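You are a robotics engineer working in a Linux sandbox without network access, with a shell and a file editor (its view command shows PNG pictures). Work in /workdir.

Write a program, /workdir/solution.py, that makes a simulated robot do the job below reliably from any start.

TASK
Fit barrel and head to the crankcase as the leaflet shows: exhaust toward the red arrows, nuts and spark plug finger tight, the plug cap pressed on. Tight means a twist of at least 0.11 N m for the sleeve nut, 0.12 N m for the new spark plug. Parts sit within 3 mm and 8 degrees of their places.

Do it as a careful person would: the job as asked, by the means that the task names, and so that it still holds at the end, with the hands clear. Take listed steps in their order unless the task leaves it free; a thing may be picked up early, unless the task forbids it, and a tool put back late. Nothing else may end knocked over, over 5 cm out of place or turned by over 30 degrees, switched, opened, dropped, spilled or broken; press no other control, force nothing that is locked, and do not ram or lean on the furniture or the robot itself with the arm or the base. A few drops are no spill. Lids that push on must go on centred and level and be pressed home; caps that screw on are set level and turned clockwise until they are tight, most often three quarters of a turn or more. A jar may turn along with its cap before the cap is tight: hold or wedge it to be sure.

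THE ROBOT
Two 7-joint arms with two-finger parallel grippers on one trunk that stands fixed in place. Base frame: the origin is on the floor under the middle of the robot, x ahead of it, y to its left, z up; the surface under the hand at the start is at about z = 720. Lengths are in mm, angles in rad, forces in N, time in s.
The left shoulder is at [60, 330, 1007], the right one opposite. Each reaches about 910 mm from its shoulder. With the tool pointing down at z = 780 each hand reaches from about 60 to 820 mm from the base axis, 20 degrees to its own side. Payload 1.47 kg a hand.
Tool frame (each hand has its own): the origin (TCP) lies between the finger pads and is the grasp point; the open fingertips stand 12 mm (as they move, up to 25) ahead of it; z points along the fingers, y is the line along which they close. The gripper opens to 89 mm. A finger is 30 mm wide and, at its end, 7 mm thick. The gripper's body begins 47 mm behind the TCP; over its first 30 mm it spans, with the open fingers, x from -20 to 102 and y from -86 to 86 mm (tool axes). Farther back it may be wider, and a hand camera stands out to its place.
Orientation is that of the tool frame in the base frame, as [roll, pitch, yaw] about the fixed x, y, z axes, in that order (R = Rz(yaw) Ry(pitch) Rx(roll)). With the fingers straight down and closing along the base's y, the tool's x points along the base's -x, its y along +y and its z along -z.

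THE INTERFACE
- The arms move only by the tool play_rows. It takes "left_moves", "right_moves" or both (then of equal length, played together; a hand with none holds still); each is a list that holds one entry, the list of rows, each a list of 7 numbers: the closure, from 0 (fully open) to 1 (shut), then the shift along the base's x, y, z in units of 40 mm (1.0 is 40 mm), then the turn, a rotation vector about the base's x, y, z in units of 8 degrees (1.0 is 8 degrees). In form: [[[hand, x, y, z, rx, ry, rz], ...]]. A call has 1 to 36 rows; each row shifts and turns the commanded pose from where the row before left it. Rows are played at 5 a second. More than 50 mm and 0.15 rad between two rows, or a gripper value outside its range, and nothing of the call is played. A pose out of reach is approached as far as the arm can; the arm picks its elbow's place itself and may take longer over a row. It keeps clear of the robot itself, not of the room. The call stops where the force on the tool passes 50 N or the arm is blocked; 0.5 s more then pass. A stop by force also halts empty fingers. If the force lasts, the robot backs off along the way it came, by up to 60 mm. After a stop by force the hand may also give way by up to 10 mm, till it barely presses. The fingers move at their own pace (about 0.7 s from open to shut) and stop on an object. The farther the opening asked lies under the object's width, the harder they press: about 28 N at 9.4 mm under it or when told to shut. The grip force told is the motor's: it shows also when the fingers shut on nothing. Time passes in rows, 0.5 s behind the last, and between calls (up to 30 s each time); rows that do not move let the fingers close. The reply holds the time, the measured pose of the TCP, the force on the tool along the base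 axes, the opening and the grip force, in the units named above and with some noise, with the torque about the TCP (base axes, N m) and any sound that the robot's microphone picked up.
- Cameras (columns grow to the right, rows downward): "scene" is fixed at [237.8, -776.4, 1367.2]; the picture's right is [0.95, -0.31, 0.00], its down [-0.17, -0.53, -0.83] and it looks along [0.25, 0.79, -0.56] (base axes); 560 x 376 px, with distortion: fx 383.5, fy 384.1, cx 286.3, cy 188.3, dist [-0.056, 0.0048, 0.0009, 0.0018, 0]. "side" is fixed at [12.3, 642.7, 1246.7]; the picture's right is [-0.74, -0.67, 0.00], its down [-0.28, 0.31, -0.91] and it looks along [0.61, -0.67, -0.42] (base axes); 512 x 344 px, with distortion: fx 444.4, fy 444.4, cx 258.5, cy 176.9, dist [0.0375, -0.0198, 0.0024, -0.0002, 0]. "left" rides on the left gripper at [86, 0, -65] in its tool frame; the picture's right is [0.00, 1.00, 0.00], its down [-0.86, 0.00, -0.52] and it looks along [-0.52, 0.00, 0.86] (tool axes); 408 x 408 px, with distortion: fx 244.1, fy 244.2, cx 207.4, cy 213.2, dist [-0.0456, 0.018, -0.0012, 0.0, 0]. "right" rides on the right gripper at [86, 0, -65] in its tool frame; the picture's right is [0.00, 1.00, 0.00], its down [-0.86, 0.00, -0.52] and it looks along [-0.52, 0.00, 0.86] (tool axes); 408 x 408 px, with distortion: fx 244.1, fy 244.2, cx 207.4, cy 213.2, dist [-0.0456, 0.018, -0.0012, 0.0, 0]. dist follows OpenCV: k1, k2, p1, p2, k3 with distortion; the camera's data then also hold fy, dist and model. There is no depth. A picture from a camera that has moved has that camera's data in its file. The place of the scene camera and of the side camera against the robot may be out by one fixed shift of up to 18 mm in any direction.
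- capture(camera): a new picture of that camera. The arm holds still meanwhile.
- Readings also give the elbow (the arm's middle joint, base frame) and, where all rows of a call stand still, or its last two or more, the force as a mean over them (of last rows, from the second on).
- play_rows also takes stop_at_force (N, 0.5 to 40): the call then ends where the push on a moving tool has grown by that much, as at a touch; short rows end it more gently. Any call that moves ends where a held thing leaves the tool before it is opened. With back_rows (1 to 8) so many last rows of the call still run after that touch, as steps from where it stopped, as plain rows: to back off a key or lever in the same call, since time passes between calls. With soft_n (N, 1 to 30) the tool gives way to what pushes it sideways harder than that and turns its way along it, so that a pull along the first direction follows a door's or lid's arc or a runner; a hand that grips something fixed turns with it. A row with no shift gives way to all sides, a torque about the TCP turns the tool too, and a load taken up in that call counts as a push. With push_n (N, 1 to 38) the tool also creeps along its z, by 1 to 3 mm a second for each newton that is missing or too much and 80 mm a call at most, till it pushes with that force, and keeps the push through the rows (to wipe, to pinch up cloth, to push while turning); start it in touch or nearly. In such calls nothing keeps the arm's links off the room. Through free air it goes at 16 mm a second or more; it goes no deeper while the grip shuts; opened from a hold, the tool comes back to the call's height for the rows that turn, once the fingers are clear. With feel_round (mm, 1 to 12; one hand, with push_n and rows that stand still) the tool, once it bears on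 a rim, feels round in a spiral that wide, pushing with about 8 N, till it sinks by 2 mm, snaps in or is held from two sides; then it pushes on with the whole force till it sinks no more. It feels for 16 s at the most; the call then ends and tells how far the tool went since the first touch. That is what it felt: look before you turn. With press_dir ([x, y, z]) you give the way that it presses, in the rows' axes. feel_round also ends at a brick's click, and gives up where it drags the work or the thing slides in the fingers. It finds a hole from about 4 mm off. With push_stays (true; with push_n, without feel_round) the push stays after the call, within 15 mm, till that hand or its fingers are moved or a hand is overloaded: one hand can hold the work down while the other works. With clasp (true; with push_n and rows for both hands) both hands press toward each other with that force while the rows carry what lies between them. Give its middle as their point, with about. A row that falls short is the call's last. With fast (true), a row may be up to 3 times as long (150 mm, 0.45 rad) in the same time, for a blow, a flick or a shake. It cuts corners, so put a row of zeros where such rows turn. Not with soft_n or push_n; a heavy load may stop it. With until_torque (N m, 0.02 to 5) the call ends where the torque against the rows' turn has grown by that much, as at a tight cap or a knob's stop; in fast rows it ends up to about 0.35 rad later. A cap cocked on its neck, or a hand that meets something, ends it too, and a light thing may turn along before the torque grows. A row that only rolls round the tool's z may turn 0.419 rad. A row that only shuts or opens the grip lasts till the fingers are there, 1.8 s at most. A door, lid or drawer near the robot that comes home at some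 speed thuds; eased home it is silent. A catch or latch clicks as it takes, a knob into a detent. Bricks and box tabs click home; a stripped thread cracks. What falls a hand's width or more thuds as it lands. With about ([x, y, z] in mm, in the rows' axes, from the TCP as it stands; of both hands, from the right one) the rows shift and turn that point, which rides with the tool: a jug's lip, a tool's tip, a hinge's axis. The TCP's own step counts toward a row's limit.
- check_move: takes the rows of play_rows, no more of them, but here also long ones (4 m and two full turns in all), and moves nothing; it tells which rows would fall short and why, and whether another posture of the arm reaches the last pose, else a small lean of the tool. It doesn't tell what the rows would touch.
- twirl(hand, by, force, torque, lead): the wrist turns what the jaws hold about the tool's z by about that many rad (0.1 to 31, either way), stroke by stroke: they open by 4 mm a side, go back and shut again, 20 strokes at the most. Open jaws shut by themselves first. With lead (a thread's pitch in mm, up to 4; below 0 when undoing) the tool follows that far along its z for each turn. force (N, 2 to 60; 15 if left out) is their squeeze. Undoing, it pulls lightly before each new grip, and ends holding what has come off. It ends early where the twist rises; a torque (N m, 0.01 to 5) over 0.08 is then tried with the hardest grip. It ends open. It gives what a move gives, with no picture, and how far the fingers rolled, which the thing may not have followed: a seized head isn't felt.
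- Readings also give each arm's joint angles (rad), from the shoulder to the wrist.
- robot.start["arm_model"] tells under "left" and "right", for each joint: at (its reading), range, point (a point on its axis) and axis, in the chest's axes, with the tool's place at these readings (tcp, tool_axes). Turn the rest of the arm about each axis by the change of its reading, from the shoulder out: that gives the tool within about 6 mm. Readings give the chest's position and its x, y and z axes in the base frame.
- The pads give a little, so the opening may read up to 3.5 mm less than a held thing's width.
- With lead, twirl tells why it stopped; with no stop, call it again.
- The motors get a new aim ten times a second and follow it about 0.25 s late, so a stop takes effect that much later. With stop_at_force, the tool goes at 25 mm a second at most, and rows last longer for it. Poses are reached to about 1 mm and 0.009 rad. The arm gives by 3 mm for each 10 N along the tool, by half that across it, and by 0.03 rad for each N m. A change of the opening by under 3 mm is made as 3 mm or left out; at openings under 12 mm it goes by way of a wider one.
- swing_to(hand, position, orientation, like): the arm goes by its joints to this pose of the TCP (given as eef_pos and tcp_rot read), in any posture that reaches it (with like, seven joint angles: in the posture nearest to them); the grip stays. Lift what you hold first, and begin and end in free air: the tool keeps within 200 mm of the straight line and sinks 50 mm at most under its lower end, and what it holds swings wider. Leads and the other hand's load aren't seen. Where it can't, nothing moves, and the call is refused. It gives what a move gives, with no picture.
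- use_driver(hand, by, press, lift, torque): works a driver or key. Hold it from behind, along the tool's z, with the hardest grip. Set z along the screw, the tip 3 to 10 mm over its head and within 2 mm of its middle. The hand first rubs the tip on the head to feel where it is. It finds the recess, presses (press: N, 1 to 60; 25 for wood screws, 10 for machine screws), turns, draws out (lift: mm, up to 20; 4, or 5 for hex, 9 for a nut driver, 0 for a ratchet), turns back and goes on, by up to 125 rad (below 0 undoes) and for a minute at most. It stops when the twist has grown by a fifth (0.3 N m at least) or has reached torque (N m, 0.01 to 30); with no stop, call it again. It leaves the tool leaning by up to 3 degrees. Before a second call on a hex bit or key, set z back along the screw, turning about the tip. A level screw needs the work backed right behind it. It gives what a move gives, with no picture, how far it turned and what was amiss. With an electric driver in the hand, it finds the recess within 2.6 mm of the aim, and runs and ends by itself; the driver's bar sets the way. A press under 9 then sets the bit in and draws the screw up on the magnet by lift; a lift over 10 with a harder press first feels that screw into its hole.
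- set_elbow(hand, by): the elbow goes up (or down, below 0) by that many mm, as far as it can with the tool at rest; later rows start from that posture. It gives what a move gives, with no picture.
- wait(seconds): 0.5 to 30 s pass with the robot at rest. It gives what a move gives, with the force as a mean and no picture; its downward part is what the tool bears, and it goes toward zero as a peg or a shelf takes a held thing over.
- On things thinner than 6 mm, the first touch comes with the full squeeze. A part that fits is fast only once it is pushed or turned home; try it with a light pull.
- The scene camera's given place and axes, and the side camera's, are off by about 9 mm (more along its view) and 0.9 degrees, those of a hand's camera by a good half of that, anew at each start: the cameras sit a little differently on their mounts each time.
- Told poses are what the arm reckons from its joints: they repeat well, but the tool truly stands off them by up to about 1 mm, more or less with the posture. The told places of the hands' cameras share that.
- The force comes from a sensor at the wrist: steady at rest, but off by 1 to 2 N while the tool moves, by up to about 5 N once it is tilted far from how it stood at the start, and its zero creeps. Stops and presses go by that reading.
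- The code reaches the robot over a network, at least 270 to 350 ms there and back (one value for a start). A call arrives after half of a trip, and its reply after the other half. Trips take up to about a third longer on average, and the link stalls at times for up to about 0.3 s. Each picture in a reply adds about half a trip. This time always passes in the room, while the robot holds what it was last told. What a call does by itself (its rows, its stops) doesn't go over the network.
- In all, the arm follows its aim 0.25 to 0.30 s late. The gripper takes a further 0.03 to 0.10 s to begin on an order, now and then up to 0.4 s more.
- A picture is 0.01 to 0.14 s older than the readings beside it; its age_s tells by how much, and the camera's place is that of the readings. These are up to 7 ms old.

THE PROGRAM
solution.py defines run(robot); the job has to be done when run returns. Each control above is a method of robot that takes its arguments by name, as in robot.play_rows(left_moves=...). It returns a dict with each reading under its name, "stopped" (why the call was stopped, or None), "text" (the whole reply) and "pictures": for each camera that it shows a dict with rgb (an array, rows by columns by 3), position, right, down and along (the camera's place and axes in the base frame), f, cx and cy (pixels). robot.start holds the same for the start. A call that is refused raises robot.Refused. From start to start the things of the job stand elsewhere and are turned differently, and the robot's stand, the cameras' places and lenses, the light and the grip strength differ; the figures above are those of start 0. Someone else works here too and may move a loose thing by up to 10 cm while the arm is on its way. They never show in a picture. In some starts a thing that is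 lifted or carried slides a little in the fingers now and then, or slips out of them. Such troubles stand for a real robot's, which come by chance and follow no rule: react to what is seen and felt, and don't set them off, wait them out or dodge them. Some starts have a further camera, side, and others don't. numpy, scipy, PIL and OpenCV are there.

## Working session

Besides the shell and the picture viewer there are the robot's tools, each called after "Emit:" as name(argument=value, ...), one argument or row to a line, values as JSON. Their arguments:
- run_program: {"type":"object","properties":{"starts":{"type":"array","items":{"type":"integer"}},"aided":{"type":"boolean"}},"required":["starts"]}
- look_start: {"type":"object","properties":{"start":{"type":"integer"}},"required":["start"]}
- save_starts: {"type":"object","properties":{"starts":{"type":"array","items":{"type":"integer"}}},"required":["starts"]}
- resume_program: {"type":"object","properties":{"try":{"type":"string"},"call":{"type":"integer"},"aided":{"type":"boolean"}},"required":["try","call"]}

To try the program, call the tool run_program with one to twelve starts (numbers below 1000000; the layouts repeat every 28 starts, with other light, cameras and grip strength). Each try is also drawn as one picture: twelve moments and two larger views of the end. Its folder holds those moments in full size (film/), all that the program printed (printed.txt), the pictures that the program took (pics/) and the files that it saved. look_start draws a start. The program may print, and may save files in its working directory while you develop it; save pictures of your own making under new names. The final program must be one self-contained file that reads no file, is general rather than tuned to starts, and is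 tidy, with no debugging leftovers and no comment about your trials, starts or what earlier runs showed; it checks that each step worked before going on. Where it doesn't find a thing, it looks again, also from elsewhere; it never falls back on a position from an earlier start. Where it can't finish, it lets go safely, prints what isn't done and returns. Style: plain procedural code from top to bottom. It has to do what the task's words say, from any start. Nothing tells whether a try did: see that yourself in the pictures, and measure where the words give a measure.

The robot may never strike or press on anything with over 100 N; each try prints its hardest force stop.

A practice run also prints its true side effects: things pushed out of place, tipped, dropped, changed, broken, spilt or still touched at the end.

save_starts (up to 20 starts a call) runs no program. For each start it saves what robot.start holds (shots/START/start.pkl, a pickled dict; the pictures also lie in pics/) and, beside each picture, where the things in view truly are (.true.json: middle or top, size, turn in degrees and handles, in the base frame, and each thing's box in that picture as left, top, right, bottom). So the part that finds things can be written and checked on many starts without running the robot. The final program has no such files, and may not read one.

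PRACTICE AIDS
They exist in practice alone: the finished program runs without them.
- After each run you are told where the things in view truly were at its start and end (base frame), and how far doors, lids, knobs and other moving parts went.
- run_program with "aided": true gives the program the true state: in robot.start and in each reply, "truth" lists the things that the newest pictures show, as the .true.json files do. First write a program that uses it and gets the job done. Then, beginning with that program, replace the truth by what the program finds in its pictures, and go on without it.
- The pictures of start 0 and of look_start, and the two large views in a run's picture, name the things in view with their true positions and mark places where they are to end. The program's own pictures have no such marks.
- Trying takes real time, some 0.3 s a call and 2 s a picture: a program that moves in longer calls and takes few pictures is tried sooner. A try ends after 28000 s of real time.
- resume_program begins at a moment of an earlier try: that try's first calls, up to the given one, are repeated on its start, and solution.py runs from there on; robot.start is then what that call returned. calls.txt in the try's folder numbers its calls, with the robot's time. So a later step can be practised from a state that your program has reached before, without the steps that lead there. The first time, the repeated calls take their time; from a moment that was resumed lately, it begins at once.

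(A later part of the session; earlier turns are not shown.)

```bash
cd /workdir; cat src/y_main.py; cat dev/dv.py; cat dev/wrap.py; cat dev/tw_drop.py dev/tw_barrel.py
```

```text
# ------------------------------------------------------------------ the job

def begin(robot):
    W.clear()
    W.update(robot=robot, now=robot.start, dice=np.random.default_rng(0), shuffle=0., busy=None, held=None, placed=None,
             loose=[], unseen=[], leaflet=None, built={}, mount={}, wood={}, asked=dict.fromkeys(HANDS, OPEN), heard='',
             wanted=['base gasket', 'barrel', 'head gasket', 'head'] + ['washer'] * 4 + ['nut'] * 4 + ['plug', 'cap'])
    learn_arms(robot.start)
    W['home'] = {hand: inverse(hand, shoulder(hand)[None] * [1, 1.7, 1] + [190, 0, 90],
                               tool(40 * np.sign(shoulder(hand)[1]))[None])[0][0] for hand in HANDS}


def room_taken(name, place, proud):
    """The blocks round a part on the engine; a round one may stand proud of its final height."""
    if name == 'barrel':
        return [block(place, 45, 45, BARREL_TOP, corner=16), block(place - 57 * W['exhaust'][:, 0], 14, 14, 873, 843)]
    if name == 'head':
        return [block(place, 45, 45, 930.6, corner=10), block(place, 13.7, 13.7, 940.2, corner=13.7)]
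    pieces = {'nut': [(8, 952.5)], 'plug': [(12, 957.2), (6, 995.5)], 'cap': [(10, 1016)]}.get(name, [])
    return [block(place, radius, radius, top + proud, corner=radius) for radius, top in pieces]


def washer_seen(view, home):
    """Whether a washer's rim shows round a stud, on the side toward the head's corner."""
    out = turn(UP, heading(home - at(0, 0, 0)) + np.arange(-75, 76, 7.5))[:, :, 0]
    spokes, rims = np.arange(7, 12.6, 0.25)[:, None, None] * out, []
    for middle in grid(home, 2.4, 2.4, 0.4).reshape(-1, 3):
        shade = np.log(seen(view, 'grey', middle + spokes) + 8)
        fall = np.median(shade[:-4] - shade[4:], axis=1)
        rims.append(fall[3:5].max() - np.median(fall))
    return max(rims) > 0.12


def shows_in_place(name, place, proud=3):
    """Looks at a part on the engine, from up to three sides, till it is seen to be home or at most that far above."""
    kind = KINDS[name]
    home, round_one = place * [1, 1, 0] + kind['home'] * UP, 'radius' in kind
    for yaw in np.add([0, 50, -50], 12 * W['shuffle']):
        if name == 'washer':
            outward = turn(UP, yaw / 2) @ unit(place - at(0, 0, 0))
            if washer_seen(look_at(home + 25 * UP, UP + 0.3 * outward, 130), home):
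                return True
            continue
        towards = UP - (1.2 if round_one else 0.9 if name == 'barrel' else 0.4) * turn(UP, yaw) @ W['exhaust'][:, 0]
        view = look_at(home * [1, 1, 0] + max(home[2] + 30 * round_one, STUD_TOP + 8) * UP, towards, 150)
        doubt = (0.3, 0.3, 6, 0, 0, 20 * (name != 'cap')) if round_one else (2, 2, 2, 0, 0, 2)
        p, R, score = max((fit([view], kind['shape'], kind['colour'], home + rise * UP, W['exhaust'] @ turn(UP, spin), doubt)
                           for rise in (0, 7) for spin in (0, 20, 40)[:3 if name in THREADS else 1]),
                          key=lambda each: each[2])
        if score > 0.33 and -6 < p[2] - home[2] < proud + 3 * name.endswith('gasket'):
            if name != 'barrel' or exhaust_seen(view, p, R):
                return True
    return False


def install(name, place):
    """Fits one part and checks it; what an earlier attempt got done is not done again."""
    kind, step = KINDS[name], len(W['wanted'])
    if step not in W['built']:
        if not W['held']:
            fetch(name, place)
        W['heard'] = ''
        put_on(place)
        if kind['width'] > 25:
            W['engine'] = (load_pose()[0] * [1, 1, 0], W['engine'][1])
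        W['built'][step], W['placed'] = room_taken(name, place, 9 if name in THREADS else 2), step
        if name == 'cap':
            press(W['held']['hand'], GRIP_PRESS)
        let_go(kind['entry'] - kind['low'] + 14)
    if name in THREADS:
        screw_in(name, place)
    if name == 'cap' and 'snap' not in W['heard']:
        press_cap(place)
    if not shows_in_place(name, place):
        raise Trouble('the %s does not show in its place' % name)
    W['built'][step] = room_taken(name, place, 0)


def over_engine():
    """Whether the held part is so low over the engine that it may be on the studs or the plug."""
    p = load_pose()[0]
    return np.linalg.norm((p - at(0, 0, 0))[:2]) < 50 and p[2] < KINDS[W['held']['kind']]['entry'] + 6


def get_clear():
    """Opens a hand that grips something fixed, and lifts its load off the engine; one that will not come is left there."""
    hand = W['busy']
    play(hand, [STILL] * 3)
    if len(W['wanted']) in W['built']:
        W['held'] = None
    for force in (12, 12, 18, 18, 26, 26):
        if W['held'] and holding() and over_engine():
            rise = KINDS[W['held']['kind']]['entry'] + 14 - load_pose()[0][2]
            shift(hand, rise * UP, step=5, stop_at_force=force)
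    if W['held'] and (over_engine() or not holding()):
        W['held'] = None
    if not W['held'] and gripping(hand):
        jaws(hand, min(opening(hand) + 9, OPEN))


def recover(name, place):
    """After a trouble: frees the hand, lays down what it can take again, and looks at the loose parts anew.

    A part that left the fingers over its place counts as being on there, unless it is found lying about."""
    step = len(W['wanted'])
    over_place = W['held'] and np.linalg.norm((load_pose()[0] - place)[:2]) < 10
    get_clear()
    if over_place and not W['held']:
        W['placed'] = step
    if W['placed'] == step:
        W['built'][step] = room_taken(name, place, 9)
    if W['held'] and name not in HOLDERS and ('radius' in KINDS[name] or W['shuffle'] % 2 == 0):
        lay_down(place)
    if not W['held']:
        survey()
        if name.endswith('gasket') and not loose(name):
            W['loose'] += cocked_gasket(name)
        if step in W['built'] and len(loose(name)) >= W['wanted'].count(name):
            if 'radius' not in KINDS[name] or not shows_in_place(name, place, 14):
                del W['built'][step]


def look_round():
    for attempt in range(3):
        try:
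            W['shuffle'] = float(attempt)
            if 'exhaust' not in W:
                find_engine()
            return survey()
        except Trouble as trouble:
            print(trouble)
    raise Trouble('the work was not found')


def do_job():
    while W['wanted']:
        name = W['wanted'][0]
        place = at(*STUDS[4 - W['wanted'].count(name)]) if name in ('washer', 'nut') else at(0, 0, 0)
        for attempt in range(10):
            try:
                W['shuffle'] = float(attempt)
                if attempt:
                    recover(name, place)
                install(name, place)
                break
            except (Trouble, ValueError, IndexError) as trouble:
                print(trouble)
        else:
            raise Trouble('the %s could not be fitted' % name)
        W['wanted'].pop(0)


def finish():
    """Lays down what is still held, and takes both arms out of the way."""
    try:
        if W['held']:
            get_clear()
        if W['held']:
            lay_down(at(0, 0, 0))
    except Trouble as trouble:
        print(trouble)
    for hand in sorted(HANDS, key=lambda hand: hand != W['busy']):
        try:
            park(hand)
        except Trouble as trouble:
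            print(trouble)


def run(robot):
    begin(robot)
    try:
        look_round()
        do_job()
    except Trouble as trouble:
        print('Stopped: %s. Not done: %s.' % (trouble, ', '.join(W['wanted'])))
    finish()
import pickle,time,glob,os
for f in sorted(glob.glob('/workdir/src/[a-y]_*.py')): exec(compile(open(f).read(),f,'exec'))
np.set_printoptions(precision=2,suppress=True,linewidth=170)
W.update(mount={},wood={},leaflet=None,built={},unseen=[],loose=[],held=None,shuffle=0.,busy=None,dice=np.random.default_rng(0));learn_arms(pickle.load(open('/workdir/shots/0/start.pkl','rb')))
def things(v,name=''):
    T=v.get('truth') or [];return [t for t in (T['things'] if isinstance(T,dict) else T) if name in t['name']]
def old_views(run,names,h,fix=(0,0,0)):
    P=pickle.load(open('/workdir/runs/%s/pics.pkl'%run,'rb'));out=[]
    off=np.load('/workdir/dev/off0_%s.npy'%h)
    for n in names:
        pic,W['now']=P[n];v=as_view(pic,h)
        if h not in W['mount']:
            v['place']=v['place']+v['axes']@(off[:3]+fix);v['axes']=v['axes']@Rotation.from_rotvec(off[3:]).as_matrix();hide_fingers(v)
        out.append(v)
    return out
def drawn(v,items=(),sc=3,crop=None,g=0.7,kind=None,label=''):
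    im=(255*(v['rgb'][:,:,::-1]/255)**g).astype(np.uint8) if kind is None else cv2.cvtColor(np.clip(128+2*channel(v,kind),0,255).astype(np.uint8),cv2.COLOR_GRAY2BGR)
    im=cv2.resize(im,None,fx=sc,fy=sc,interpolation=cv2.INTER_CUBIC)
    for shape,p,R in items:
        pts,nn=edge_points(v,shape,p,R);uv=project(v,pts@R.T+p);ok=in_sight(v,uv)
        for (a,b),o in zip((uv+.5)*sc-.5,ok):
            if abs(a)<1e4 and abs(b)<1e4: cv2.circle(im,(int(round(a)),int(round(b))),1,(0,0,255) if o else (255,0,0),-1)
    if crop:
        u,w=project(v,items[0][1]) if len(crop)==1 else crop[1:];r=int(crop[0]*sc)
        im=cv2.getRectSubPix(im,(2*r,2*r),(int(u*sc),int(w*sc)))
    cv2.putText(im,label,(4,16),0,0.5,(0,255,255),1)
    return im
def sheet(ims,cols,out='/tmp/a.png'):
    ims=list(ims);H=max(i.shape[0] for i in ims);Wd=max(i.shape[1] for i in ims)
    ims=[cv2.copyMakeBorder(i,0,H-i.shape[0],0,Wd-i.shape[1],0) for i in ims]
    while len(ims)%cols: ims.append(np.zeros_like(ims[0]))
    cv2.imwrite(out,np.vstack([np.hstack(ims[i:i+cols]) for i in range(0,len(ims),cols)]))
def ortho(v,c,yaw,hx,hy,sc=10,grid=5):
    xs,ys=np.meshgrid(np.arange(-hx,hx,1/sc),np.arange(hy,-hy,-1/sc));P=np.stack([xs,ys,0*xs],-1)@turn(UP,yaw).T+c;uv=project(v,P).astype(np.float32)
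    im=cv2.remap((255*(v['rgb'][:,:,::-1]/255)**.7).astype(np.uint8),uv[...,0],uv[...,1],cv2.INTER_CUBIC)
    if grid:
        for x in np.arange(-hx//grid*grid,hx,grid):
            for y in np.arange(-hy//grid*grid,hy,grid): cv2.circle(im,(int((x+hx)*sc),int((hy-y)*sc)),2 if x==0 or y==0 else 1,(255,255,0),-1)
    return im
def load(run):
    """views of a logged run, by call number"""
    d=glob.glob('/workdir/runs/%s*'%run if '_' not in run else '/workdir/runs/%s'%run)[0];D=pickle.load(open(d+'/views.pkl','rb'));W['mount'],W['wood']=D['mount'],D['wood'];out={}
    files=sorted([f for f in glob.glob(d+'/pics/*.png') if not os.path.basename(f).startswith('000')],key=lambda f:int(os.path.basename(f).split('_')[0]))
    for v,f in zip(D['views'],files[-len(D['views']):] if len(files)>len(D['views'])+1 else files):
        v['rgb']=cv2.imread(f)[:,:,::-1].astype(np.float32);v['hidden']=np.zeros(v['rgb'].shape[:2],np.uint8)
        if v['hand']:
            if v['hand'] in W['mount']: mount(v,*W['mount'][v['hand']])
            hide_fingers(v)
        out[v['call']]=v
        if v.get('engine'): W['engine']=v['engine']
    return out


# ======================================================== development logging
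import pickle, sys, time, traceback, os
LOG = dict(views=[], calls=0, t0=time.process_time(), quiet=0)
def fmt(x):
    if isinstance(x, np.ndarray): return '[' + ' '.join('%.1f' % v for v in x).replace('-0.0', '0').replace('.0', '') + ']'
    return '%.2f' % x if isinstance(x, (float, np.floating)) else x
def log(*a):
    with open('log.txt', 'a') as f:
        print(LOG['calls'], '%.0f' % W['now'].get('clock', 0), *map(fmt, a), file=f)
SKIP = ('call', '_call', 'play', 'move', 'must_move', 'shift', 'swing', 'go', '<listcomp>', '<lambda>', '<genexpr>', 'install', '_install', 'do_job', 'fetch', 'examine', 'measure_load_', 'fit', 'look')
def where(n=3):
    return '<'.join([f.name for f in reversed(traceback.extract_stack()[:-2]) if f.name not in SKIP][:n]).split('<run')[0]
def state():
    return {k: v for k, v in W.items() if k not in ('robot', 'now')}
def look(camera):
    r = W['robot'].capture(camera=camera); v = as_view(r['pictures'][camera], camera if camera in HANDS else None); LOG['calls'] += 1
    LOG['views'].append(dict({k: x for k, x in v.items() if k not in ('rgb', 'hidden')}, call=LOG['calls'], camera=camera, where=where(4), truth=r.get('truth'),
                             held=pickle.loads(pickle.dumps(W['held'])), engine=W.get('engine'), exhaust=W.get('exhaust'), loose=pickle.loads(pickle.dumps(W['loose'])), wanted=list(W['wanted'])))
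    v['call'] = LOG['calls']; LOG['truth'] = r.get('truth')
    pickle.dump(dict(views=LOG['views'], mount=W['mount'], wood=W['wood']), open('views.pkl', 'wb'))
    log('look', camera[0], where(), r.get('heard', ''))
    return v
_call = call
def call(name, **k):
    LOG['calls'] += 1
    try:
        s = _call(name, **k)
    except Trouble as e:
        LOG['calls'] -= 1; raise
    h = k.get('hand') or ('left' if 'left_moves' in k else 'right'); r = W['now']
    why = (s or '').replace('stopped in', '').replace('the force on the tool changed by as much as was asked', 'FORCE').replace('the torque grew by the amount asked', 'TORQUE').replace('(%s hand)' % h, '').split('; the comm')[0][:120]
    log('.', h[0], pose(h)[0], felt(h), r[h + '_wrist_torque'][2], 'w%.1f/%.0f' % (opening(h), r[h + '_grip_force']), where(2), why)
    if r.get('heard'): log('HEARD', r['heard'])
    return s
_fit = fit
def fit(views, shape, kind, p, R, *a, **k):
    out = _fit(views, shape, kind, p, R, *a, **k)
    if LOG['quiet']: LOG['fits'].append(out[2])
    elif 'mount_from' not in where():
        log('fit', kind, len(views), out[0], 'by', out[0] - p, np.degrees(rotvec(out[1] @ R.T)), float(out[2]), where(1))
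    return out
_ml = measure_load
def measure_load(*a):
    LOG.update(quiet=1, fits=[]); p, R = load_pose()
    try: v = _ml(*a)
    finally: LOG['quiet'] = 0
    q, Q = load_pose(); things = LOG['truth'] or []
    things = things['things'] if isinstance(things, dict) else things
    t = min([t for t in things if W['held']['kind'] in t['name']], key=lambda t: np.linalg.norm(t['centre'] - q), default=None)
    log('load', W['held']['kind'], q, 'tilt %.0f' % np.degrees(np.arccos(min(Q[2, 2], 1))), 'by', q - p, np.degrees(rotvec(Q @ R.T)), float(LOG['fits'][0]), float(max(LOG['fits'][1:], default=0)),
        *(['TRUE', t['centre'] - q, t['tilt']] if t else []))
    return v
_mff = mount_from_fingers
def mount_from_fingers(v):
    out = _mff(v); log('mount', out[0], float(out[2])); return out
def Trouble_init(self, *a):
    Exception.__init__(self, *a); log('TROUBLE', *a, where(4))
Trouble.__init__ = Trouble_init
class DevStop(Exception): pass
def checkpoint(name): pass
_install = install
def install(name, place):
    if name == STOP: raise DevStop()
    if not W['shuffle']:
        os.makedirs('cp', exist_ok=True); pickle.dump(dict(state(), calls=LOG['calls']), open('cp/%03d.pkl' % LOG['calls'], 'wb'))
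    try: _install(name, place)
    except (ValueError, IndexError):
        log('CRASH caught', traceback.format_exc()); raise
    log('DONE', name, 'cpu %.0f' % (time.process_time() - LOG['t0']))
_recover = recover
def recover(*a):
    os.makedirs('cp', exist_ok=True); pickle.dump(dict(state(), calls=LOG['calls']), open('cp/%03d.pkl' % LOG['calls'], 'wb'))
    try: return _recover(*a)
    except (ValueError, IndexError):
        log('CRASH caught', traceback.format_exc()); raise

RESUME = STOP = None
_run = run
def run(robot):
    if 'tweak' in globals(): tweak(robot)
    if not RESUME:
        try: return _run(robot)
        except DevStop: return finish()
        except Exception as e:
            log('CRASH', traceback.format_exc()); return print('Stopped by crash', repr(e)[:80])
    import base64, zlib
    begin(robot); W.update(pickle.loads(zlib.decompress(base64.b64decode(RESUME)))); LOG['calls'] = W.pop('calls')
    try: do_job()
    except (Trouble, DevStop) as e: print('Stopped', e)
    finish()
def print(*a, _p=print, **k):
    if 'file' in k: return _p(*a, **k)
    if str(a[0]).startswith('Stopped'): _p('%d:' % LOG['calls'], *a)
DROPPED = set()
_travel = travel
def travel(hand, q, p=None, R=None):
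    held = W['held']; step = len(W['wanted'])
    if held and 'put_on' in where(2) and step not in DROPPED and held['kind'] in DROP:
        DROPPED.add(step)
        rng = np.random.default_rng(int(W['robot'].start['pictures']['left']['rgb'].sum()) + step)
        blocks = np.vstack([obstacles(), other_arm(hand)]); balls = np.vstack([hand_balls(OPEN), load_balls(hand)])
        f = rng.uniform(0.1, 0.72)
        if not free_way(hand, joints(hand), q, balls, blocks):
            must_move(hand, pose(hand)[0] + 70 * UP, step=15)
        mid = joints(hand) + f * (q - joints(hand))
        if free_way(hand, joints(hand), mid, balls, blocks): swing(hand, mid)
        asked = W['asked'][hand]; log('RES drop', held['kind'], float(f), load_pose()[0] - at(0, 0, 0))
        jaws(hand, min(OPEN, opening(hand) + 12)); jaws(hand, asked); play(hand, [STILL] * 3)
        look(hand)
        raise Trouble('dropped on purpose')
    return _travel(hand, q, p, R)
_examine = examine
def examine(part):
    out = _examine(part)
    if W['shuffle']:
        T = LOG['truth'] or []; T = T['things'] if isinstance(T, dict) else T
        t = min([t for t in T if part['kind'] in t['name'] and ('gasket' in t['name']) == ('gasket' in part['kind'])], key=lambda t: np.linalg.norm(t['centre'] - part['p']), default=None)
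        log('RES seen', part['kind'], part['p'] - at(0, 0, 0), 'tilt %.0f' % np.degrees(np.arccos(min(part['R'][2, 2], 1))), *(['TRUE', t['centre'] - at(0, 0, 0), t['tilt']] if t else []))
    return out
def do_job():
    while len(W['wanted']) > LAST:
        name = W['wanted'][0]
        place = at(*STUDS[4 - W['wanted'].count(name)]) if name in ('washer', 'nut') else at(0, 0, 0)
        for attempt in range(5):
            try:
                W['shuffle'] = float(attempt)
                if attempt: recover(name, place)
                install(name, place); log('RES ok', name, attempt)
                break
            except Trouble as trouble: pass
        else:
            log('RES failed', name)
            if W['held'] or name in ('head', 'barrel'): raise Trouble('dev stop')
        W['wanted'].pop(0); checkpoint(name)
DROP, LAST = ('base gasket', 'head gasket', 'head', 'washer'), 8
DROP, LAST = ('barrel',), 12
```

```bash
cd /workdir; cat src/e_hand.py
```

```text
# ---------------------------------------------------------------- handling

def gripping(hand):
    return opening(hand) > W['asked'][hand] + 1.5 and W['now'][hand + '_grip_force'] > 8


def holding():
    hand = W['held']['hand']
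    return opening(hand) > W['asked'][hand] + 1.5


def check_grip():
    if not holding():
        raise Trouble('the %s slipped out of the fingers' % W['held']['kind'])


def slide(hand, distance, step, limit):
    """Lowers the hand in steps, giving way sideways, till it is that far down or is held up; returns the way left."""
    play(hand, [STILL] * 2)
    zero, left, give = felt(hand), distance, np.zeros(3)
    bottom = pose(hand)[0][2] - distance
    for _ in range(int(2 * distance / step) + 12):
        if left < 0.5:
            break
        length = min(step, left)
        rows = int(np.ceil(length / 2))
        guard = dict(stop_at_force=limit + 2) if rows > 1 else {}
        stopped = play(hand, [((give - length * UP) / rows, np.zeros(3))] * rows + [STILL] * 2, **guard)
        before, left, push = left, pose(hand)[0][2] - bottom, felt(hand) - zero
        if W['held']:
            check_grip()
        if before - left < 1 if stopped else push[2] > limit:
            break
        give = 0.12 * push * [1, 1, 0] * (np.hypot(*push[:2]) > 1.2 and not stopped)
    return left


def take(part, grip):
    """Takes a loose part with a planned grip, put right by a last look, and lifts it; one on the studs is levelled first."""
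    hand, name, kind = grip['hand'], part['kind'], KINDS[part['kind']]
    go(hand, grip['q'], grip['p'] + grip['rise'] * UP, grip['R'], grip['opening'])
    p, R, score = fit([look(hand)], *outline(part), part['p'], part['R'], (4, 4, 0, 0, 0, 6 * (name != 'washer')))
    turned = R @ part['R'].T
    if score < 0.35 or np.linalg.norm(p - part['p']) > 6 or np.linalg.norm(rotvec(turned)) > 0.2:
        raise Trouble('the %s is not where it was' % name)
    goal, Rg = p + turned @ (grip['p'] - part['p']), turned @ grip['R']
    part.update(p=p, R=R)
    settle(hand, np.zeros(3), goal + (grip['rise'] - 6) * UP, Rg, 0.6)
    left = slide(hand, pose(hand)[0][2] - goal[2], 30, 6)
    if left < 2.5 and lies_flat(part):
        slide(hand, 16, 1.5, 22)
    if left < 2.5:
        jaws(hand, kind['shut'] * (grip['width'] > kind['shut']))
    missed = Rg.T @ (pose(hand)[0] - goal) * [1, 0, 1]
    if lies_flat(part):
        shift(hand, 12 * UP, step=2)
    if left >= 2.5 or not gripping(hand) or ('rough' not in grip and abs(opening(hand) - grip['width']) > 4):
        jaws(hand, grip['opening'])
        shift(hand, grip['rise'] * UP)
        raise Trouble('the fingers did not get hold of the %s' % name)
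    W['held'], W['placed'] = dict(in_tool(goal + Rg @ missed, Rg, part), hand=hand, had=part['R']), None
    W['loose'] = [each for each in W['loose'] if each is not part]
    if p[2] > STUD_TOP - 30:
        goal = at(0, 0, STUD_TOP + 4) - upright(hand) @ W['held']['p']
        must_move(hand, goal, upright(hand), step=1.5)
    must_move(hand, goal + grip['rise'] * UP, step=8)
    check_grip()


def load_pose():
    """The place and axes of the held part."""
    held = W['held']
    p, R = pose(held['hand'])
    return p + R @ held['p'], R @ held['R']


def measure_load(in_doubt=False):
    """Measures how the part sits in the fingers; that it has slid there must show clearly, unless it is suspected.

    Too little of a washer shows to tell that, so its way onto the stud is left to the sense of touch."""
    check_grip()
    held = W['held']
    hand, kind = held['hand'], KINDS[held['kind']]
    view, (p, R), (tcp, Rt) = look(hand), load_pose(), pose(hand)
    ray, pads = unit(p - view['place']), tcp + 18 * Rt[:, 2]
    across = unit(np.cross(Rt[:, 1], ray))
    basis = np.array([across, np.cross(ray, across), ray]).T
    best = fit([view], kind['shape'], kind['colour'], p, R, (1, 0.5, 0.25, 0.5, 1, 0.5), (5, 3, 2, 2), basis)
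    if held['kind'] != 'washer':
        slid = max((fit([view], kind['shape'], kind['colour'], pads + swung @ (p - pads) + far * Rt[:, 2], swung @ R,
                        (5, 0.7, 3, 0.7, 7, 0.7), (9, 5, 3, 2, 2), basis)
                    for far in (-4, 0, 4, 9) for swung in turn(Rt[:, 1], [0, -10, 10])), key=lambda each: each[2])
        if slid[2] > (best[2] + 0.08 if in_doubt or kind['width'] > 25 else 1.4 * best[2] + 0.15):
            best = slid
    if best[2] > (0.6 if held['kind'] == 'washer' else 0.3):
        held.update(in_tool(tcp, Rt, dict(held, p=best[0], R=best[1])))
    return view


def let_go(lift):
    hand = W['held']['hand']
    jaws(hand, min(opening(hand) + 9, OPEN))
    W['held'] = None
    shift(hand, lift * UP, step=10)


def lay_down(place):
    """Lays the held part on a free spot of the board."""
    held = W['held']
    hand, name = held['hand'], held['kind']
    for above in (3, 15):
        for option in laying_options(hand, held, place, opening(hand), above)[:1]:
            travel(hand, option['q'], option['p'], option['R'])
            slide(hand, 26 + above, 30, 4)
            p, R = load_pose()
            R = lying(heading(R[:, 2])) if 'radius' in KINDS[name] else R
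            W['loose'].insert(0, dict(kind=name, p=resting(name, p), R=R))
            return let_go(30)
    raise Trouble('no room to lay the %s down' % name)


def push_aside(part, push):
    """Pushes a loose part along the bench with the shut fingers."""
    hand, start = push['hand'], push['p']
    go(hand, push['q'], start + RISE * UP, push['R'], 0)
    settle(hand, np.zeros(3), start + (RISE - 6) * UP, push['R'], 0.6)
    if slide(hand, pose(hand)[0][2] - start[2], 30, 6) < 2.5:
        shift(hand, push['way'], step=10, stop_at_force=12)
    part['p'] = part['p'] + (pose(hand)[0] - start) * [1, 1, 0]
    W['loose'].sort(key=lambda each: each is not part)
    shift(hand, RISE * UP, step=10)


def fetch(name, place):
    """Takes a part of this kind so that it can be fitted; one that lies awkwardly is first got somewhere better."""
    for shifts in range(5):
        if not loose(name):
            raise Trouble('no %s was found' % name)
        part = loose(name)[W['dice'].integers(len(loose(name))) if W['shuffle'] > 1 and not shifts else 0]
        grip = plan_fitting(part, place) if examine(part) else None
        if grip:
            return take(part, grip)
        push = plan_pushing(part)
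        if push:
            push_aside(part, push)
        else:
            take(part, dict(plan_shifting(part, place), rough=True))
            lay_down(place)
    raise Trouble('the %s could not be laid so as to fit it' % name)


def upright(hand):
    """The tool's axes, turned so that the held part is upright and, if it is square, in line with the studs."""
    axes = load_pose()[1]
    R = align(axes[:, 2], UP)
    if KINDS[W['held']['kind']]['width'] > 25:
        R = turn(UP, 45 - (heading(W['engine'][1].T @ R @ axes[:, 0]) + 45) % 90) @ R
    return R @ pose(hand)[1]


def engine_offset(view):
    """The shift and turn by which this picture shows the engine off its assumed place, if its head or plate shows."""
    if 'base gasket' in W['wanted']:
        p, R, score = fit([view], PLATE_BODY, 'green', at(0, 0, PLATE), W['engine'][1], (2, 2, 0, 0, 0, 1), (5, 3, 2))
        return (p - at(0, 0, PLATE)) * 0.7 * (score > 0.4), R @ W['engine'][1].T if score > 0.4 else np.eye(3)
    if 'head' not in W['wanted']:
        p, _, score = fit([view], HEAD, 'light', at(0, 0, HEAD_FOOT), W['exhaust'], (1, 1, 0, 0, 0, 0), (3, 2, 2))
        return (p - at(0, 0, HEAD_FOOT)) * min(score / 0.5, 1), np.eye(3)
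    return np.zeros(3), np.eye(3)


def feel_on(place):
    """Tries the held part lightly at its place; where it meets a rim there, the hand feels round for the way on."""
    held = W['held']
    hand, kind = held['hand'], KINDS[held['kind']]
    for attempt, spin in enumerate((0, 0.6, -0.6, 1.2, -1.2)):
        off, turned = engine_offset(look(hand) if attempt and held['kind'] == 'washer' else measure_load(attempt > 0))
        aim = place * [1, 1, 0] + off + (kind['entry'] + 2.5) * UP + 0.4 * attempt * W['dice'].normal(0, [1, 1, 0])
        settle(hand, held['p'], aim, turn(UP, spin) @ turned @ upright(hand))
        caught = False
        if slide(hand, 6, 0.8, kind['touch']) > 1:
            stopped = play(hand, [STILL] * 2, push_n=kind['touch'] + 1, feel_round=4 + attempt, press_dir=[0, 0, -1])
            caught = held['kind'] == 'washer' and 'two sides' in str(stopped)
            check_grip()
        p = load_pose()[0]
        if p[2] < aim[2] - (3.5 if caught else 4.8) and np.linalg.norm((p - place - off)[:2]) < 7:
            return
        shift(hand, (aim[2] + 8 - p[2]) * UP, step=5)
    raise Trouble('the %s did not go on' % held['kind'])


def press(hand, most):
    """Presses down, harder step by step, till a snap is heard or the force is that high; then eases off."""
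    play(hand, [STILL] * 2)
    zero = felt(hand)
    for _ in range(40):
        stopped = play(hand, [(-1.2 * UP, np.zeros(3)), STILL, STILL])
        if 'snap' in W['heard'] or stopped or (felt(hand) - zero)[2] > most:
            break
    if 'snap' in W['heard']:
        shift(hand, -1.5 * UP)
    for _ in range(6):
        if (felt(hand) - zero)[2] > 4:
            shift(hand, (felt(hand) - zero)[2] / 3.5 * UP, step=3)


def put_on(place):
    """Brings the held part over its place, feels for the way on and slides it down; if it binds, it is set level again."""
    held = W['held']
    hand, name, kind = held['hand'], held['kind'], KINDS[held['kind']]
    measure_load()
    for least in (0.3, -1, -2.5, -5):
        seats = seat_options(hand, held, place, held['had'], least)
        if seats:
            break
    else:
        raise Trouble('the %s cannot be fitted in this grip' % name)
    travel(hand, seats[0]['q'], seats[0]['p'], seats[0]['R'])
    feel_on(place)
    if name == 'washer':
        return
    for attempt in range(4):
        if attempt:
            aim, R = load_pose()[0] + 2.5 * UP + W['dice'].normal(0, [0.3, 0.3, 0]), upright(hand)
            move(hand, aim - R @ held['p'], R, step=1)
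        slide(hand, load_pose()[0][2] - kind['low'] + 3 * (kind['low'] == kind['home']), kind['step'],
              kind['push'] * (1 + attempt / 4))
        measure_load()
        if load_pose()[0][2] < kind['low'] + 3:
            return
    raise Trouble('the %s did not slide down' % name)


def press_cap(place):
    """Presses on the cap's top with the shut fingers, for a cap that takes more than a grip on its sides can give."""
    poses = [(*pinch(place * [1, 1, 0] + 1022 * UP, yaw, tilt, 0.1, 0), tilt / 8)
             for yaw in range(0, 360, 20) for tilt in (0, 10, 20, 30)]
    p, R, cost = map(np.array, zip(*poses))
    for _, hand, k, q in options(p, R, cost, hand_balls(0), [6, 20], least=0)[:1]:
        go(hand, q, p[k] + 20 * UP, R[k], 0)
        settle(hand, np.zeros(3), p[k] + 5 * UP, R[k], 0.6)
        slide(hand, 12, 1.5, 2)
        press(hand, 43)
        shift(hand, 25 * UP, step=10)
    if 'snap' not in W['heard']:
        raise Trouble('the cap did not snap on')


def twist(hand, place):
    """The torque on the tool about the upright axis through a place."""
    return W['now'][hand + '_wrist_torque'][2] + np.cross(pose(hand)[0] - place, felt(hand))[2] / 1000


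def screw_in(name, place):
    """Turns a nut or the plug clockwise, stroke by stroke, until it is tight.

    As the torque's zero drifts, tight means that the reading falls by enough when the jaws let go, or that the
    hexagon's corners prise the jaws open, which takes more still."""
    top, width, depth, pitch = THREADS[name]
    spot, wide, own = place * [1, 1, 0] + top * UP, 1.155 * width + 7, W['built'][len(W['wanted'])]
    hexagon = own.pop(0)
    try:
        hand, tilt, first, sweep, q = plan_strokes(spot, width, depth)
    finally:
        own.insert(0, hexagon)

    def grip_pose(turned):
        return pinch(spot + pitch * (sweep - turned) / 360 * UP, first - turned, tilt, depth, width)

    def arc(start, end, **guard):
        """Lets the jaws move, then turns the hand round the part; an open hand is first put back on the arc."""
        count = int(np.ceil(abs(end - start) / (8.4 if tilt else 23.7)))
        p, R = map(np.array, zip(pose(hand), *map(grip_pose, np.linspace(start, end, count + 1))))
        rows = list(zip(np.diff(p, axis=0), rotvec(R[1:] @ R[:-1].transpose(0, 2, 1))))
        rows[0] = tuple(0.7 * part for part in rows[0]) if not gripping(hand) else STILL
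        return play(hand, [STILL] + rows + [STILL] * 2, **guard)

    p, R = grip_pose(0)
    go(hand, q, p + 30 * UP, R, wide)
    settle(hand, np.zeros(3), p + 24 * UP, R, 0.6)
    if slide(hand, pose(hand)[0][2] - p[2], 30, 5) > 2:
        raise Trouble('the fingers did not get round the %s' % name)
    turned, skewed = 0, False
    for done in range(0, 14 * 360, sweep):
        zero, pull, creeps, flat = twist(hand, spot), felt(hand), 3 * (skewed or done > 8 * 360), False
        for step in range(32):
            if turned > (sweep + 16 if creeps else sweep - 2):
                break
            W['asked'][hand] = width - 12
            stopped = arc(turned, turned + 3) if creeps else arc(turned, sweep, until_torque=0.13)
            if not gripping(hand):
                raise Trouble('the %s is not in the fingers' % name)
            turned = (first - heading(pose(hand)[1][:, 0]) + 60) % 360 - 60
            torque, span = twist(hand, spot), opening(hand) / width
            prised, flat, skewed = flat and span > 1.07, flat or span < 1.035, span > 1.05
            if prised or (creeps or not stopped) and torque - zero > FINGER_TIGHT + 0.02:
                jaws(hand, wide)
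                zero, flat = twist(hand, spot), False
                if prised or torque - zero > FINGER_TIGHT:
                    return shift(hand, 30 * UP, step=10)
            creeps = max(creeps - 1, 2 * bool(stopped), skewed or torque - zero > 0.1) * (step < 24)
        spot += 0.08 * (felt(hand) - pull) * [1, 1, 0]
        start = (turned + 30 * (span > 1.09) + 5) % 60 - 5
        W['asked'][hand] = wide
        arc(turned, start)
        turned = start
    raise Trouble('the %s did not get tight' % name)


# Of each threaded part: the height of its hexagon's top when home, its width, how deep it is gripped, its pitch.
THREADS = {'nut': (952.4, 14, 10.5, 1.25), 'plug': (957, 21, 9, 1.25)}
FINGER_TIGHT = 0.17
GRIP_PRESS = 22
```

```bash
cd /workdir; cat src/c_plan.py
```

```text
# ---------------------------------------------------------------- planning

RISE = 24.
SIGHT = [(-0.35, 0, 0.94), (-0.1, 0, 1), (-0.62, 0, 0.78), (-0.3, 0.35, 0.9), (-0.3, -0.35, 0.9)]


def options(p, R, cost, balls, lifts, without=None, least=0.5, hands=HANDS, near=False):
    """Of these tool poses, those that a hand reaches with room to spare at each lift: (cost, hand, index, posture).

    The posture is that at the last lift. A least gap below nil eats into the margins, also those of reach. After a
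    trouble the order is shuffled a little, to try something else."""
    blocks, found = obstacles(without), []
    gap, clear = np.full((len(p), len(balls)), 40.), np.arange(len(p))
    for lift in lifts:
        places = p[clear, None] + lift * UP + balls[:, :3] @ R[clear].transpose(0, 2, 1)
        gap[clear] = np.minimum(gap[clear], gaps(places, balls[:, 3], blocks))
        clear = np.flatnonzero(gap.min(1) >= least)
        if not len(clear):
            return []
    cost = cost + (np.maximum(10 - gap[:, balls[:, 3] > 0], 0) / 6).max(1) ** 2 + np.maximum(3 - gap.min(1), 0) / 4
    for hand in hands:
        some = clear[np.linalg.norm(p[clear] - 270 * R[clear, :, 2] - shoulder(hand), axis=1) < 740]
        some = some[np.argsort(cost[some])[:260]]
        if not len(some):
            continue
        around = np.vstack([blocks, other_arm(hand, W['home'][other(hand)])])
        first, short = inverse(hand, p[some] + lifts[-1] * UP, R[some])
        last, shorter = inverse(hand, p[some] + lifts[0] * UP, R[some], first)
        good = (short < 0.5) & (shorter < 0.5) & (hand_gap(p[some] + lifts[-1] * UP, R[some], balls, around) > least)
        total = cost[some] + W['dice'].uniform(0, 0.01 + W['shuffle'], len(some)) + 0.5 * (hand != W['busy'])
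        total += near * np.abs(first - joints(hand)).max(1) / 3
        for q in (first, last):
            good &= usable(hand, q, 0.6 + 0.04 * min(least, 0)) & (arm_gap(hand, q, around) > 5)
            total += strain(hand, q)[0] / 2 + 4 * np.maximum(1 - q[:, 3], 0) + 2 * np.maximum(0.15 - q[:, 5], 0)
        found += [(total[k], hand, some[k], first[k]) for k in np.flatnonzero(good)]
    return sorted(found, key=lambda option: option[0])


def go(hand, q, p, R, width=None):
    """Parks the other arm and brings this one to a planned pose, with the jaws at this width."""
    park(other(hand))
    W['busy'] = hand
    if width is not None and width < opening(hand) - 2:
        jaws(hand, width)
    travel(hand, q, p, R)
    if width is not None and width > opening(hand) + 2:
        jaws(hand, width)


def in_clear_view(places, target, blocks, skip=22.):
    """Whether the lines from these places to the target pass all blocks."""
    reach = np.linalg.norm(places - target, axis=1)[:, None]
    steps = skip + (reach - skip) * np.linspace(0, 1, 40) ** 1.3
    return gaps(target + steps[..., None] * unit(places - target)[:, None], np.zeros(40), blocks).min(1) > 3


def look_at(target, towards, distance, without=None, hands=HANDS, rays=SIGHT):
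    """Takes a picture of the target from about this direction and distance, along one of these rays (tool frame)."""
    R = np.array([tool(yaw, tilt) for yaw in range(0, 360, 15) for tilt in (0, 14, 28, 42, 56)])
    way = np.concatenate([R @ ray for ray in unit(np.array(rays))])
    cost = (np.degrees(np.arccos(np.clip(-way @ unit(np.array(towards)), -1, 1))) / 9) ** 2
    cost += np.repeat(np.arange(len(rays)) / 4, len(R))
    R = np.tile(R, (len(rays), 1, 1))
    for far in (1, 1.4, 1.9):
        places = target - far * distance * way
        keep = np.flatnonzero(in_clear_view(places, target, obstacles(without, False)) & (cost < 40))
        p = places - R @ CAMERA
        found = options(p[keep], R[keep], cost[keep], hand_balls(OPEN), [0], None, 14, hands, True) if len(keep) else []
        for _, hand, k, q in found[:9:4]:
            try:
                go(hand, q, p[keep[k]], R[keep[k]], OPEN)
                return look(hand)
            except Trouble as trouble:
                print(trouble)
    raise Trouble('no pose from which to look at %s' % np.round(target))


def pinch(spot, yaw, tilt, depth, width):
    """The tool pose whose fingers reach that deep below a spot, with the spot midway across the pads."""
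    R, slope, side = tool(yaw, tilt), np.tan(np.radians(np.abs(tilt))) + 1e-9, np.where(np.less(tilt, 0), -1., 1.)
    middle = (np.minimum(depth / slope, 30 * np.hypot(1, slope) - depth * slope) - depth * slope) / 2
    corner = tip(width) * R[..., 2] - 15 * side[..., None] * R[..., 0]
    return spot - np.multiply.outer(depth, UP) - (side * middle)[..., None] * turn(UP, yaw)[..., 0] - corner, R


def wall_grip(top, yaw, tilt, side):
    """The tool pose with one finger in the barrel's bore and one on the fins at that side."""
    t, depth = np.radians(tilt), 24 - 0.6 * tilt
    back = -15 * np.cos(t) - (depth + 15 * np.sin(t)) * np.tan(t)
    front = min(15 * np.cos(t), depth / np.tan(t + 1e-6))
    inside = np.sqrt(23.4 ** 2 - ((front - back) / 2) ** 2)
    R = tool(yaw, tilt)
    return top + turn(UP, yaw) @ [-(back + front) / 2, side * (inside + 45) / 2, -depth] - R @ [0, 0, tip(45 - inside)], R


def top_grips(part, top, depth, width, yaws):
    """Ways to pinch a part from above, that deep below a height of its own."""
    ways = [(*pinch(top * UP, yaw, tilt, depth, width), tilt / 6) for yaw in yaws for tilt in (0, 6, 10, 14, 18)]
    return [(part['p'] + part['R'] @ p, part['R'] @ R, cost) for p, R, cost in ways]


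def lies_flat(part):
    """Whether a gasket or washer is off its holder, so that only fingertips pressed onto the top can catch its edge."""
    return part['kind'] in HOLDERS and part['p'][2] < ground(part['p']) + 4


def grips(part):
    """Groups of ways to take a part so that it can be fitted at once: (width, opening, [(p, R, cost)])."""
    p, R, name, kind = part['p'], part['R'], part['kind'], KINDS[part['kind']]
    width, yaw, ways = kind['width'], heading(R[:, 0]), []
    raised = not lies_flat(part)
    if name.endswith('gasket'):
        holds = [(aside, depth) for aside in (0, 14, -14) for depth in (10.5, 7.5, 5)] if R[2, 2] < 0.99999 else [(0, 10.5)]
        for quarter in range(4):
            for tilt in range(0, 25, 3):
                Rt = R @ tool(90 * quarter, tilt)
                ways += ([(p - Rt @ [aside, 0, tip(width) - depth + tilt / 4], Rt, tilt / 10 + abs(aside) / 9 + 6 - depth / 2)
                          for aside, depth in holds if depth - tilt / 4 > 3] if raised
                         else [(*pinch(p, yaw + 90 * quarter, tilt, 1, width), tilt)])
        return [(width, OPEN, ways)]
    if name == 'barrel':
        return [(width, 42, [(*wall_grip(p, yaw + 90 * quarter, tilt, side), tilt / 4 + quarter % 2)
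                             for quarter in range(4) for side in (1, -1) for tilt in (0, 6, 10, 14, 18)])]
    if name == 'head':
        return [(width, OPEN, top_grips(part, 24.4, 9.4, width, (0, 180)))]
    if name == 'washer':
        for yaw in range(0, 360, 15):
            for tilt in range(0, 31, 5):
                Rt = tool(yaw, tilt)
                ways.append((p - Rt @ [-min(tilt, 10), 0, tip(width) - 4.5], Rt, tilt / 8) if raised
                            else (*pinch(p, yaw, tilt, 1, width), tilt))
        return [(width, 28, ways)]
    axis = R[:, 2]
    for yaw in range(0, 360, 15) if abs(axis[2]) > 0.95 else (heading(axis), heading(-axis)):
        for tilt in range(0, 61, 5):
            lean = np.degrees(np.arccos(np.clip(-tool(yaw, tilt)[:, 2] @ axis, -1, 1)))
            for less in (0, 1.2, 2.4) if lean < 58 else ():
                ways.append((*pinch(p + kind['hold'] * axis, yaw, tilt, kind['rest'] - 0.7 - less, width),
                             less + (max(lean - 42, 0) / 10) ** 2 + (max(tilt - 45, 0) / 10) ** 2))
    return [(width, width + spare, [(a, b, c + (14 - spare) / 3) for a, b, c in ways]) for spare in (14, 7) if ways]


def rough_grips(part):
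    """Groups of ways to take a part so as to lay it down better; for a rod they are bred to fit into tight places."""
    p, axis, kind, dice = part['p'], part['R'][:, 2], KINDS[part['kind']], W['dice']
    if 'radius' not in kind:
        return grips(part) + [(27.4, 40, top_grips(part, 37.2, 8.5, 27.4, range(0, 360, 15)))] * (part['kind'] == 'head')
    half, thick, blocks, groups = kind['box'][1][2], 2 * kind['radius'], obstacles(part), []
    length, deepest = 2 * half * np.hypot(*axis[:2]), min(kind['rest'], 9) - 0.8
    for skew in range(-180, 180, 15):
        along, across = abs(np.sin(np.radians(skew))), abs(np.cos(np.radians(skew)))
        width = length * along + thick * max(across, abs(axis[2]))
        awkward = (1 - abs(axis[2])) * (5 * along * across + 2 * along) * length / 34
        balls = np.vstack([hand_balls(min(width + 9, OPEN)), hand_balls(width)[:35]])
        far = 0.7 * half * (along < 0.3)
        low, high = np.array([[-7, -20, -28, 2, -10, -5, -far * (part['kind'] != 'plug')], [7, 65, 28, deepest, 10, 5, far]])
        genes = np.vstack([dice.uniform(low, high, (60, 7)), [[0, tilt, 0, deepest, 0, 0, 0] for tilt in (0, 15, 30, 45)]])
        for spread in (0.15, 0.1, 0.07, 0.05, 0.03, 0):
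            wide, tilt, lean, depth, aside, over, slide = genes.T
            yaw = heading(axis) + skew + wide
            forth, left = np.moveaxis(turn(UP, yaw), 2, 0)[:2]
            spot = p + np.outer(slide - 9.8 * (part['kind'] == 'plug' and along < 0.3), axis)
            aside = aside * np.clip(1 - np.abs(tilt) / 25, 0, 1)
            place, R = pinch(spot + aside[:, None] * forth + over[:, None] * left, yaw, tilt, depth, width)
            roll = Rotation.from_rotvec(forth * np.radians(lean)[:, None]).as_matrix()
            place, R = spot + np.einsum('nij,nj->ni', roll, place - spot), roll @ R
            cost = awkward + (np.abs([wide / 7, (tilt - 15) / 25, lean / 9, aside / 6, over / 2.5, slide / 7]).sum(0)
                              + (deepest - depth) / 1.5)
            gap = np.minimum(hand_gap(place, R, balls, blocks), hand_gap(place + RISE * UP, R, balls, blocks))
            wrist = np.min([np.linalg.norm(place - 270 * R[..., 2] - shoulder(hand), axis=1) for hand in HANDS], 0)
            best = np.argsort(cost + 3 * np.maximum(0.6 - gap, 0) + np.maximum(wrist - 690, 0) / 5)[:10]
            if gap[best].max() < -160 * spread:
                break
            genes = np.vstack([genes[best], np.clip(np.repeat(genes[best], 5, 0)
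                                                    + dice.normal(0, spread, (50, 7)) * (high - low), low, high)])
        groups.append((width, min(width + 9, OPEN), list(zip(place[best], R[best], cost[best]))))
    return groups


def ground(p):
    """The height of the plate, round it of the board, and beyond that of the bench."""
    x, y, _ = (p - at(0, 0, 0)) @ W['engine'][1]
    return PLATE if abs(x) < 75 and abs(y) < 90 else BOARD if abs(x + 30) < 165 and abs(y) < 390 else BENCH


def grip_options(part, groups, room):
    """The grips that can be made, best first."""
    found = []
    for width, wide, ways in groups:
        p, R, cost = map(np.array, zip(*ways))
        rise = {'barrel': 36, 'head': 30}.get(part['kind'], RISE)
        balls = np.vstack([hand_balls(wide), hand_balls(width)])
        found += [dict(cost=total, hand=hand, p=p[k], R=R[k], q=q, width=width, opening=wide, rise=rise)
                  for total, hand, k, q in options(p, R, cost, balls, [0, 8, rise], part, room)]
    return sorted(found, key=lambda grip: grip['cost'])


def in_tool(p, R, part):
    """A part's pose in the frame of the tool at p, R."""
    return dict(kind=part['kind'], p=R.T @ (part['p'] - p), R=R.T @ part['R'])


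def seat_options(hand, held, place, had, least):
    """Tool poses that bring a held part to where it is let go on the engine; had: the part's axes before."""
    name, kind = held['kind'], KINDS[held['kind']]
    yaws = np.arange(0., 360, 360 / {'barrel': 1, 'head': 2, 'base gasket': 4, 'head gasket': 4}.get(name, 24))
    R = W['exhaust'] @ turn(UP, yaws) @ held['R'].T
    cost = np.zeros(len(R))
    if name.endswith('gasket'):
        cost = 4. * (np.einsum('nij,ij->n', R @ held['R'], had) < 2)
    p = [place[0], place[1], kind['low']] - R @ held['p']
    rise = kind['entry'] - kind['low'] + 14
    balls = hand_balls(min(kind['width'] + 8, OPEN))
    return [dict(cost=total, p=p[k] + rise * UP, R=R[k], q=q)
            for total, _, k, q in options(p, R, cost, balls, np.linspace(0, rise, 5), None, least, [hand])]


def best_grip(part, groups, room, onward):
    """The grip that is best together with the poses that onward(hand, held) offers for the held part, or None."""
    best, least, tried = None, np.inf, set()
    for grip in grip_options(part, groups, room):
        held = in_tool(grip['p'], grip['R'], part)
        axes = held['R'] if part['kind'] == 'barrel' else held['R'][:, 2]
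        key = (grip['hand'], *np.round(axes.ravel() * 20))
        if grip['cost'] > least - 0.5 or len(tried) > (8 if best else 80):
            break
        if key not in tried:
            tried.add(key)
            for option in onward(grip['hand'], held)[:1]:
                if grip['cost'] + option['cost'] < least:
                    best, least = grip, grip['cost'] + option['cost']
    return best


def plan_fitting(part, place):
    """The best grip with which a hand can take the part straight to its place, if there is one."""
    for least in (0.3, -1, -2.5, -5) if part['kind'] in HOLDERS else [0.3]:
        grip = best_grip(part, grips(part), least, lambda hand, held: seat_options(hand, held, place, part['R'], least))
        if grip:
            return grip
    return None


def laying_options(hand, held, place, width, above=3):
    """Tool poses that lay a held part on a free spot of the board from which it is easy to take to its place."""
    kind, ways = KINDS[held['kind']], []
    fitter = shoulder(min(HANDS, key=lambda side: abs(np.linalg.norm((place - shoulder(side))[:2]) - 480)))
    spots = np.array([at(x, y, BOARD) for x in (-150, -115, -70, -20, 25) for y in range(-345, 346, 46)])
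    blocks = obstacles()
    room = gaps(spots[:, None], np.zeros(1), blocks[blocks[:, 8] > BOARD + 1] * [1, 1, 1, 1, 1, 1, 1, 0, 1], 150)[:, 0]
    spare = room - np.linalg.norm(np.abs(kind['box']).max(0)[:2] if 'radius' not in kind else kind['box'][1][2])
    turns = [tool(yaw, tilt) for yaw in range(0, 360, 20) for tilt in (0, 15, 30, 45)]
    if 'radius' not in kind:
        turns = turn(UP, np.arange(0., 360, 30)) @ held['R'].T
    for spot, free in zip(spots[spare > 5], spare[spare > 5]):
        outward = (spot - fitter) * [1, 1, 0]
        for R in turns:
            axis = R @ held['R'][:, 2]
            cost = abs(np.linalg.norm(outward) - 560) / 120 + max(60 - free, 0) / 15
            height = kind['rest'] + 4 * (held['kind'] in HOLDERS)
            if 'radius' in kind:
                off = np.degrees(np.arccos(np.clip(-unit(axis * [1, 1, 0]) @ unit(outward), -1, 1)))
                cost += (off / 40) ** 2 + 4 * abs(axis[2]) + 50 * (abs(axis[2]) > 0.8)
                height = kind['box'][1][2] * abs(axis[2]) + kind['rest'] * np.hypot(*axis[:2])
            ways.append((spot + (height + above) * UP - R @ held['p'], R, cost))
    if not ways:
        return []
    p, R, cost = map(np.array, zip(*sorted(ways, key=lambda way: way[2])[:1500]))
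    return [dict(cost=total, p=p[k] + 25 * UP, R=R[k], q=q)
            for total, _, k, q in options(p, R, cost, hand_balls(min(width + 12, OPEN)), [0, 25], None, 0, [hand])]


def plan_shifting(part, place):
    """The best grip with which a hand can lay a part that lies awkwardly somewhere better."""
    width = KINDS[part['kind']]['width']
    for least in (0.3, 0.3, -1, -2.5):
        grip = best_grip(part, rough_grips(part), least, lambda hand, held: laying_options(hand, held, place, width))
        if grip:
            return grip
    raise Trouble('no way to take the %s' % part['kind'])


def plan_pushing(part):
    """For a rod that lies against the board's edge behind the engine, how shut fingers can push it out from there."""
    x, y, z = (part['p'] - at(0, 0, 0)) @ W['engine'][1]
    if 'radius' not in KINDS[part['kind']] or z > BOARD or not 135 < x < 156 or abs(y) > 90:
        return None
    way, balls, behind = at(0, -150, 0) - at(0, y, 0), hand_balls(0), y + KINDS[part['kind']]['box'][1][2]
    poses = [(*pinch(at(max(x, 146) + out, behind + back, BENCH + 9), heading(way) + skew, tilt, 4, 0),
              abs((skew + 90) % 180 - 90) / 20 + out / 4 + back / 10 + 3 * (abs(skew) < 90 and 0 < tilt < 45))
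             for skew in range(-180, 180, 10) if abs(abs(skew) - 90) > 50
             for tilt in range(0, 61, 6) for out in (0, 3, 6) for back in (13, 23)]
    p, R, cost = map(np.array, zip(*poses))
    gap = np.min([hand_gap(p + share * way, R, balls, obstacles(part)) for share in np.linspace(0, 1, 8)], 0)
    p, R, cost = p[gap > 0], R[gap > 0], cost[gap > 0]
    for _, hand, k, q in options(p, R, cost, balls, [0, 8, RISE], least=0) if len(p) else ():
        end, short = inverse(hand, p[k:k + 1] + way, R[k:k + 1], q, 30)
        if short[0] < 0.5 and usable(hand, end)[0]:
            return dict(hand=hand, q=q, p=p[k], R=R[k], way=way)
    return None


def plan_strokes(spot, width, depth):
    """How to turn an upright hexagon whose top is at spot when it is home: hand, tilt, first yaw, sweep, posture."""
    balls = hand_balls(1.155 * width + 7)
    for tilt, sweep in ((0, 240), (0, 120), (10, 120), (18, 120), (26, 120), (16, 60), (24, 60), (32, 60)):
        yaws = np.arange(-240, 241, 20)
        p, R = map(np.array, zip(*[pinch(spot, yaw, tilt, depth, width) for yaw in yaws]))
        found, plans = options(p, R, 0. * yaws, balls, [0, 8, 30]), []
        for hand in HANDS:
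            reached = {k: (cost, q) for cost, side, k, q in found if side == hand}
            for first in reached:
                arc = [reached.get(first - k) for k in range(sweep // 20 + 2)]
                if all(arc) and np.abs(np.diff([q for _, q in arc], axis=0)).max() < 1:
                    plans.append((np.mean([cost for cost, _ in arc]), hand, tilt, yaws[first], sweep, arc[0][1]))
        if plans:
            return min(plans, key=lambda plan: plan[0])[1:]
    raise Trouble('no hand reaches the place to turn it')
```

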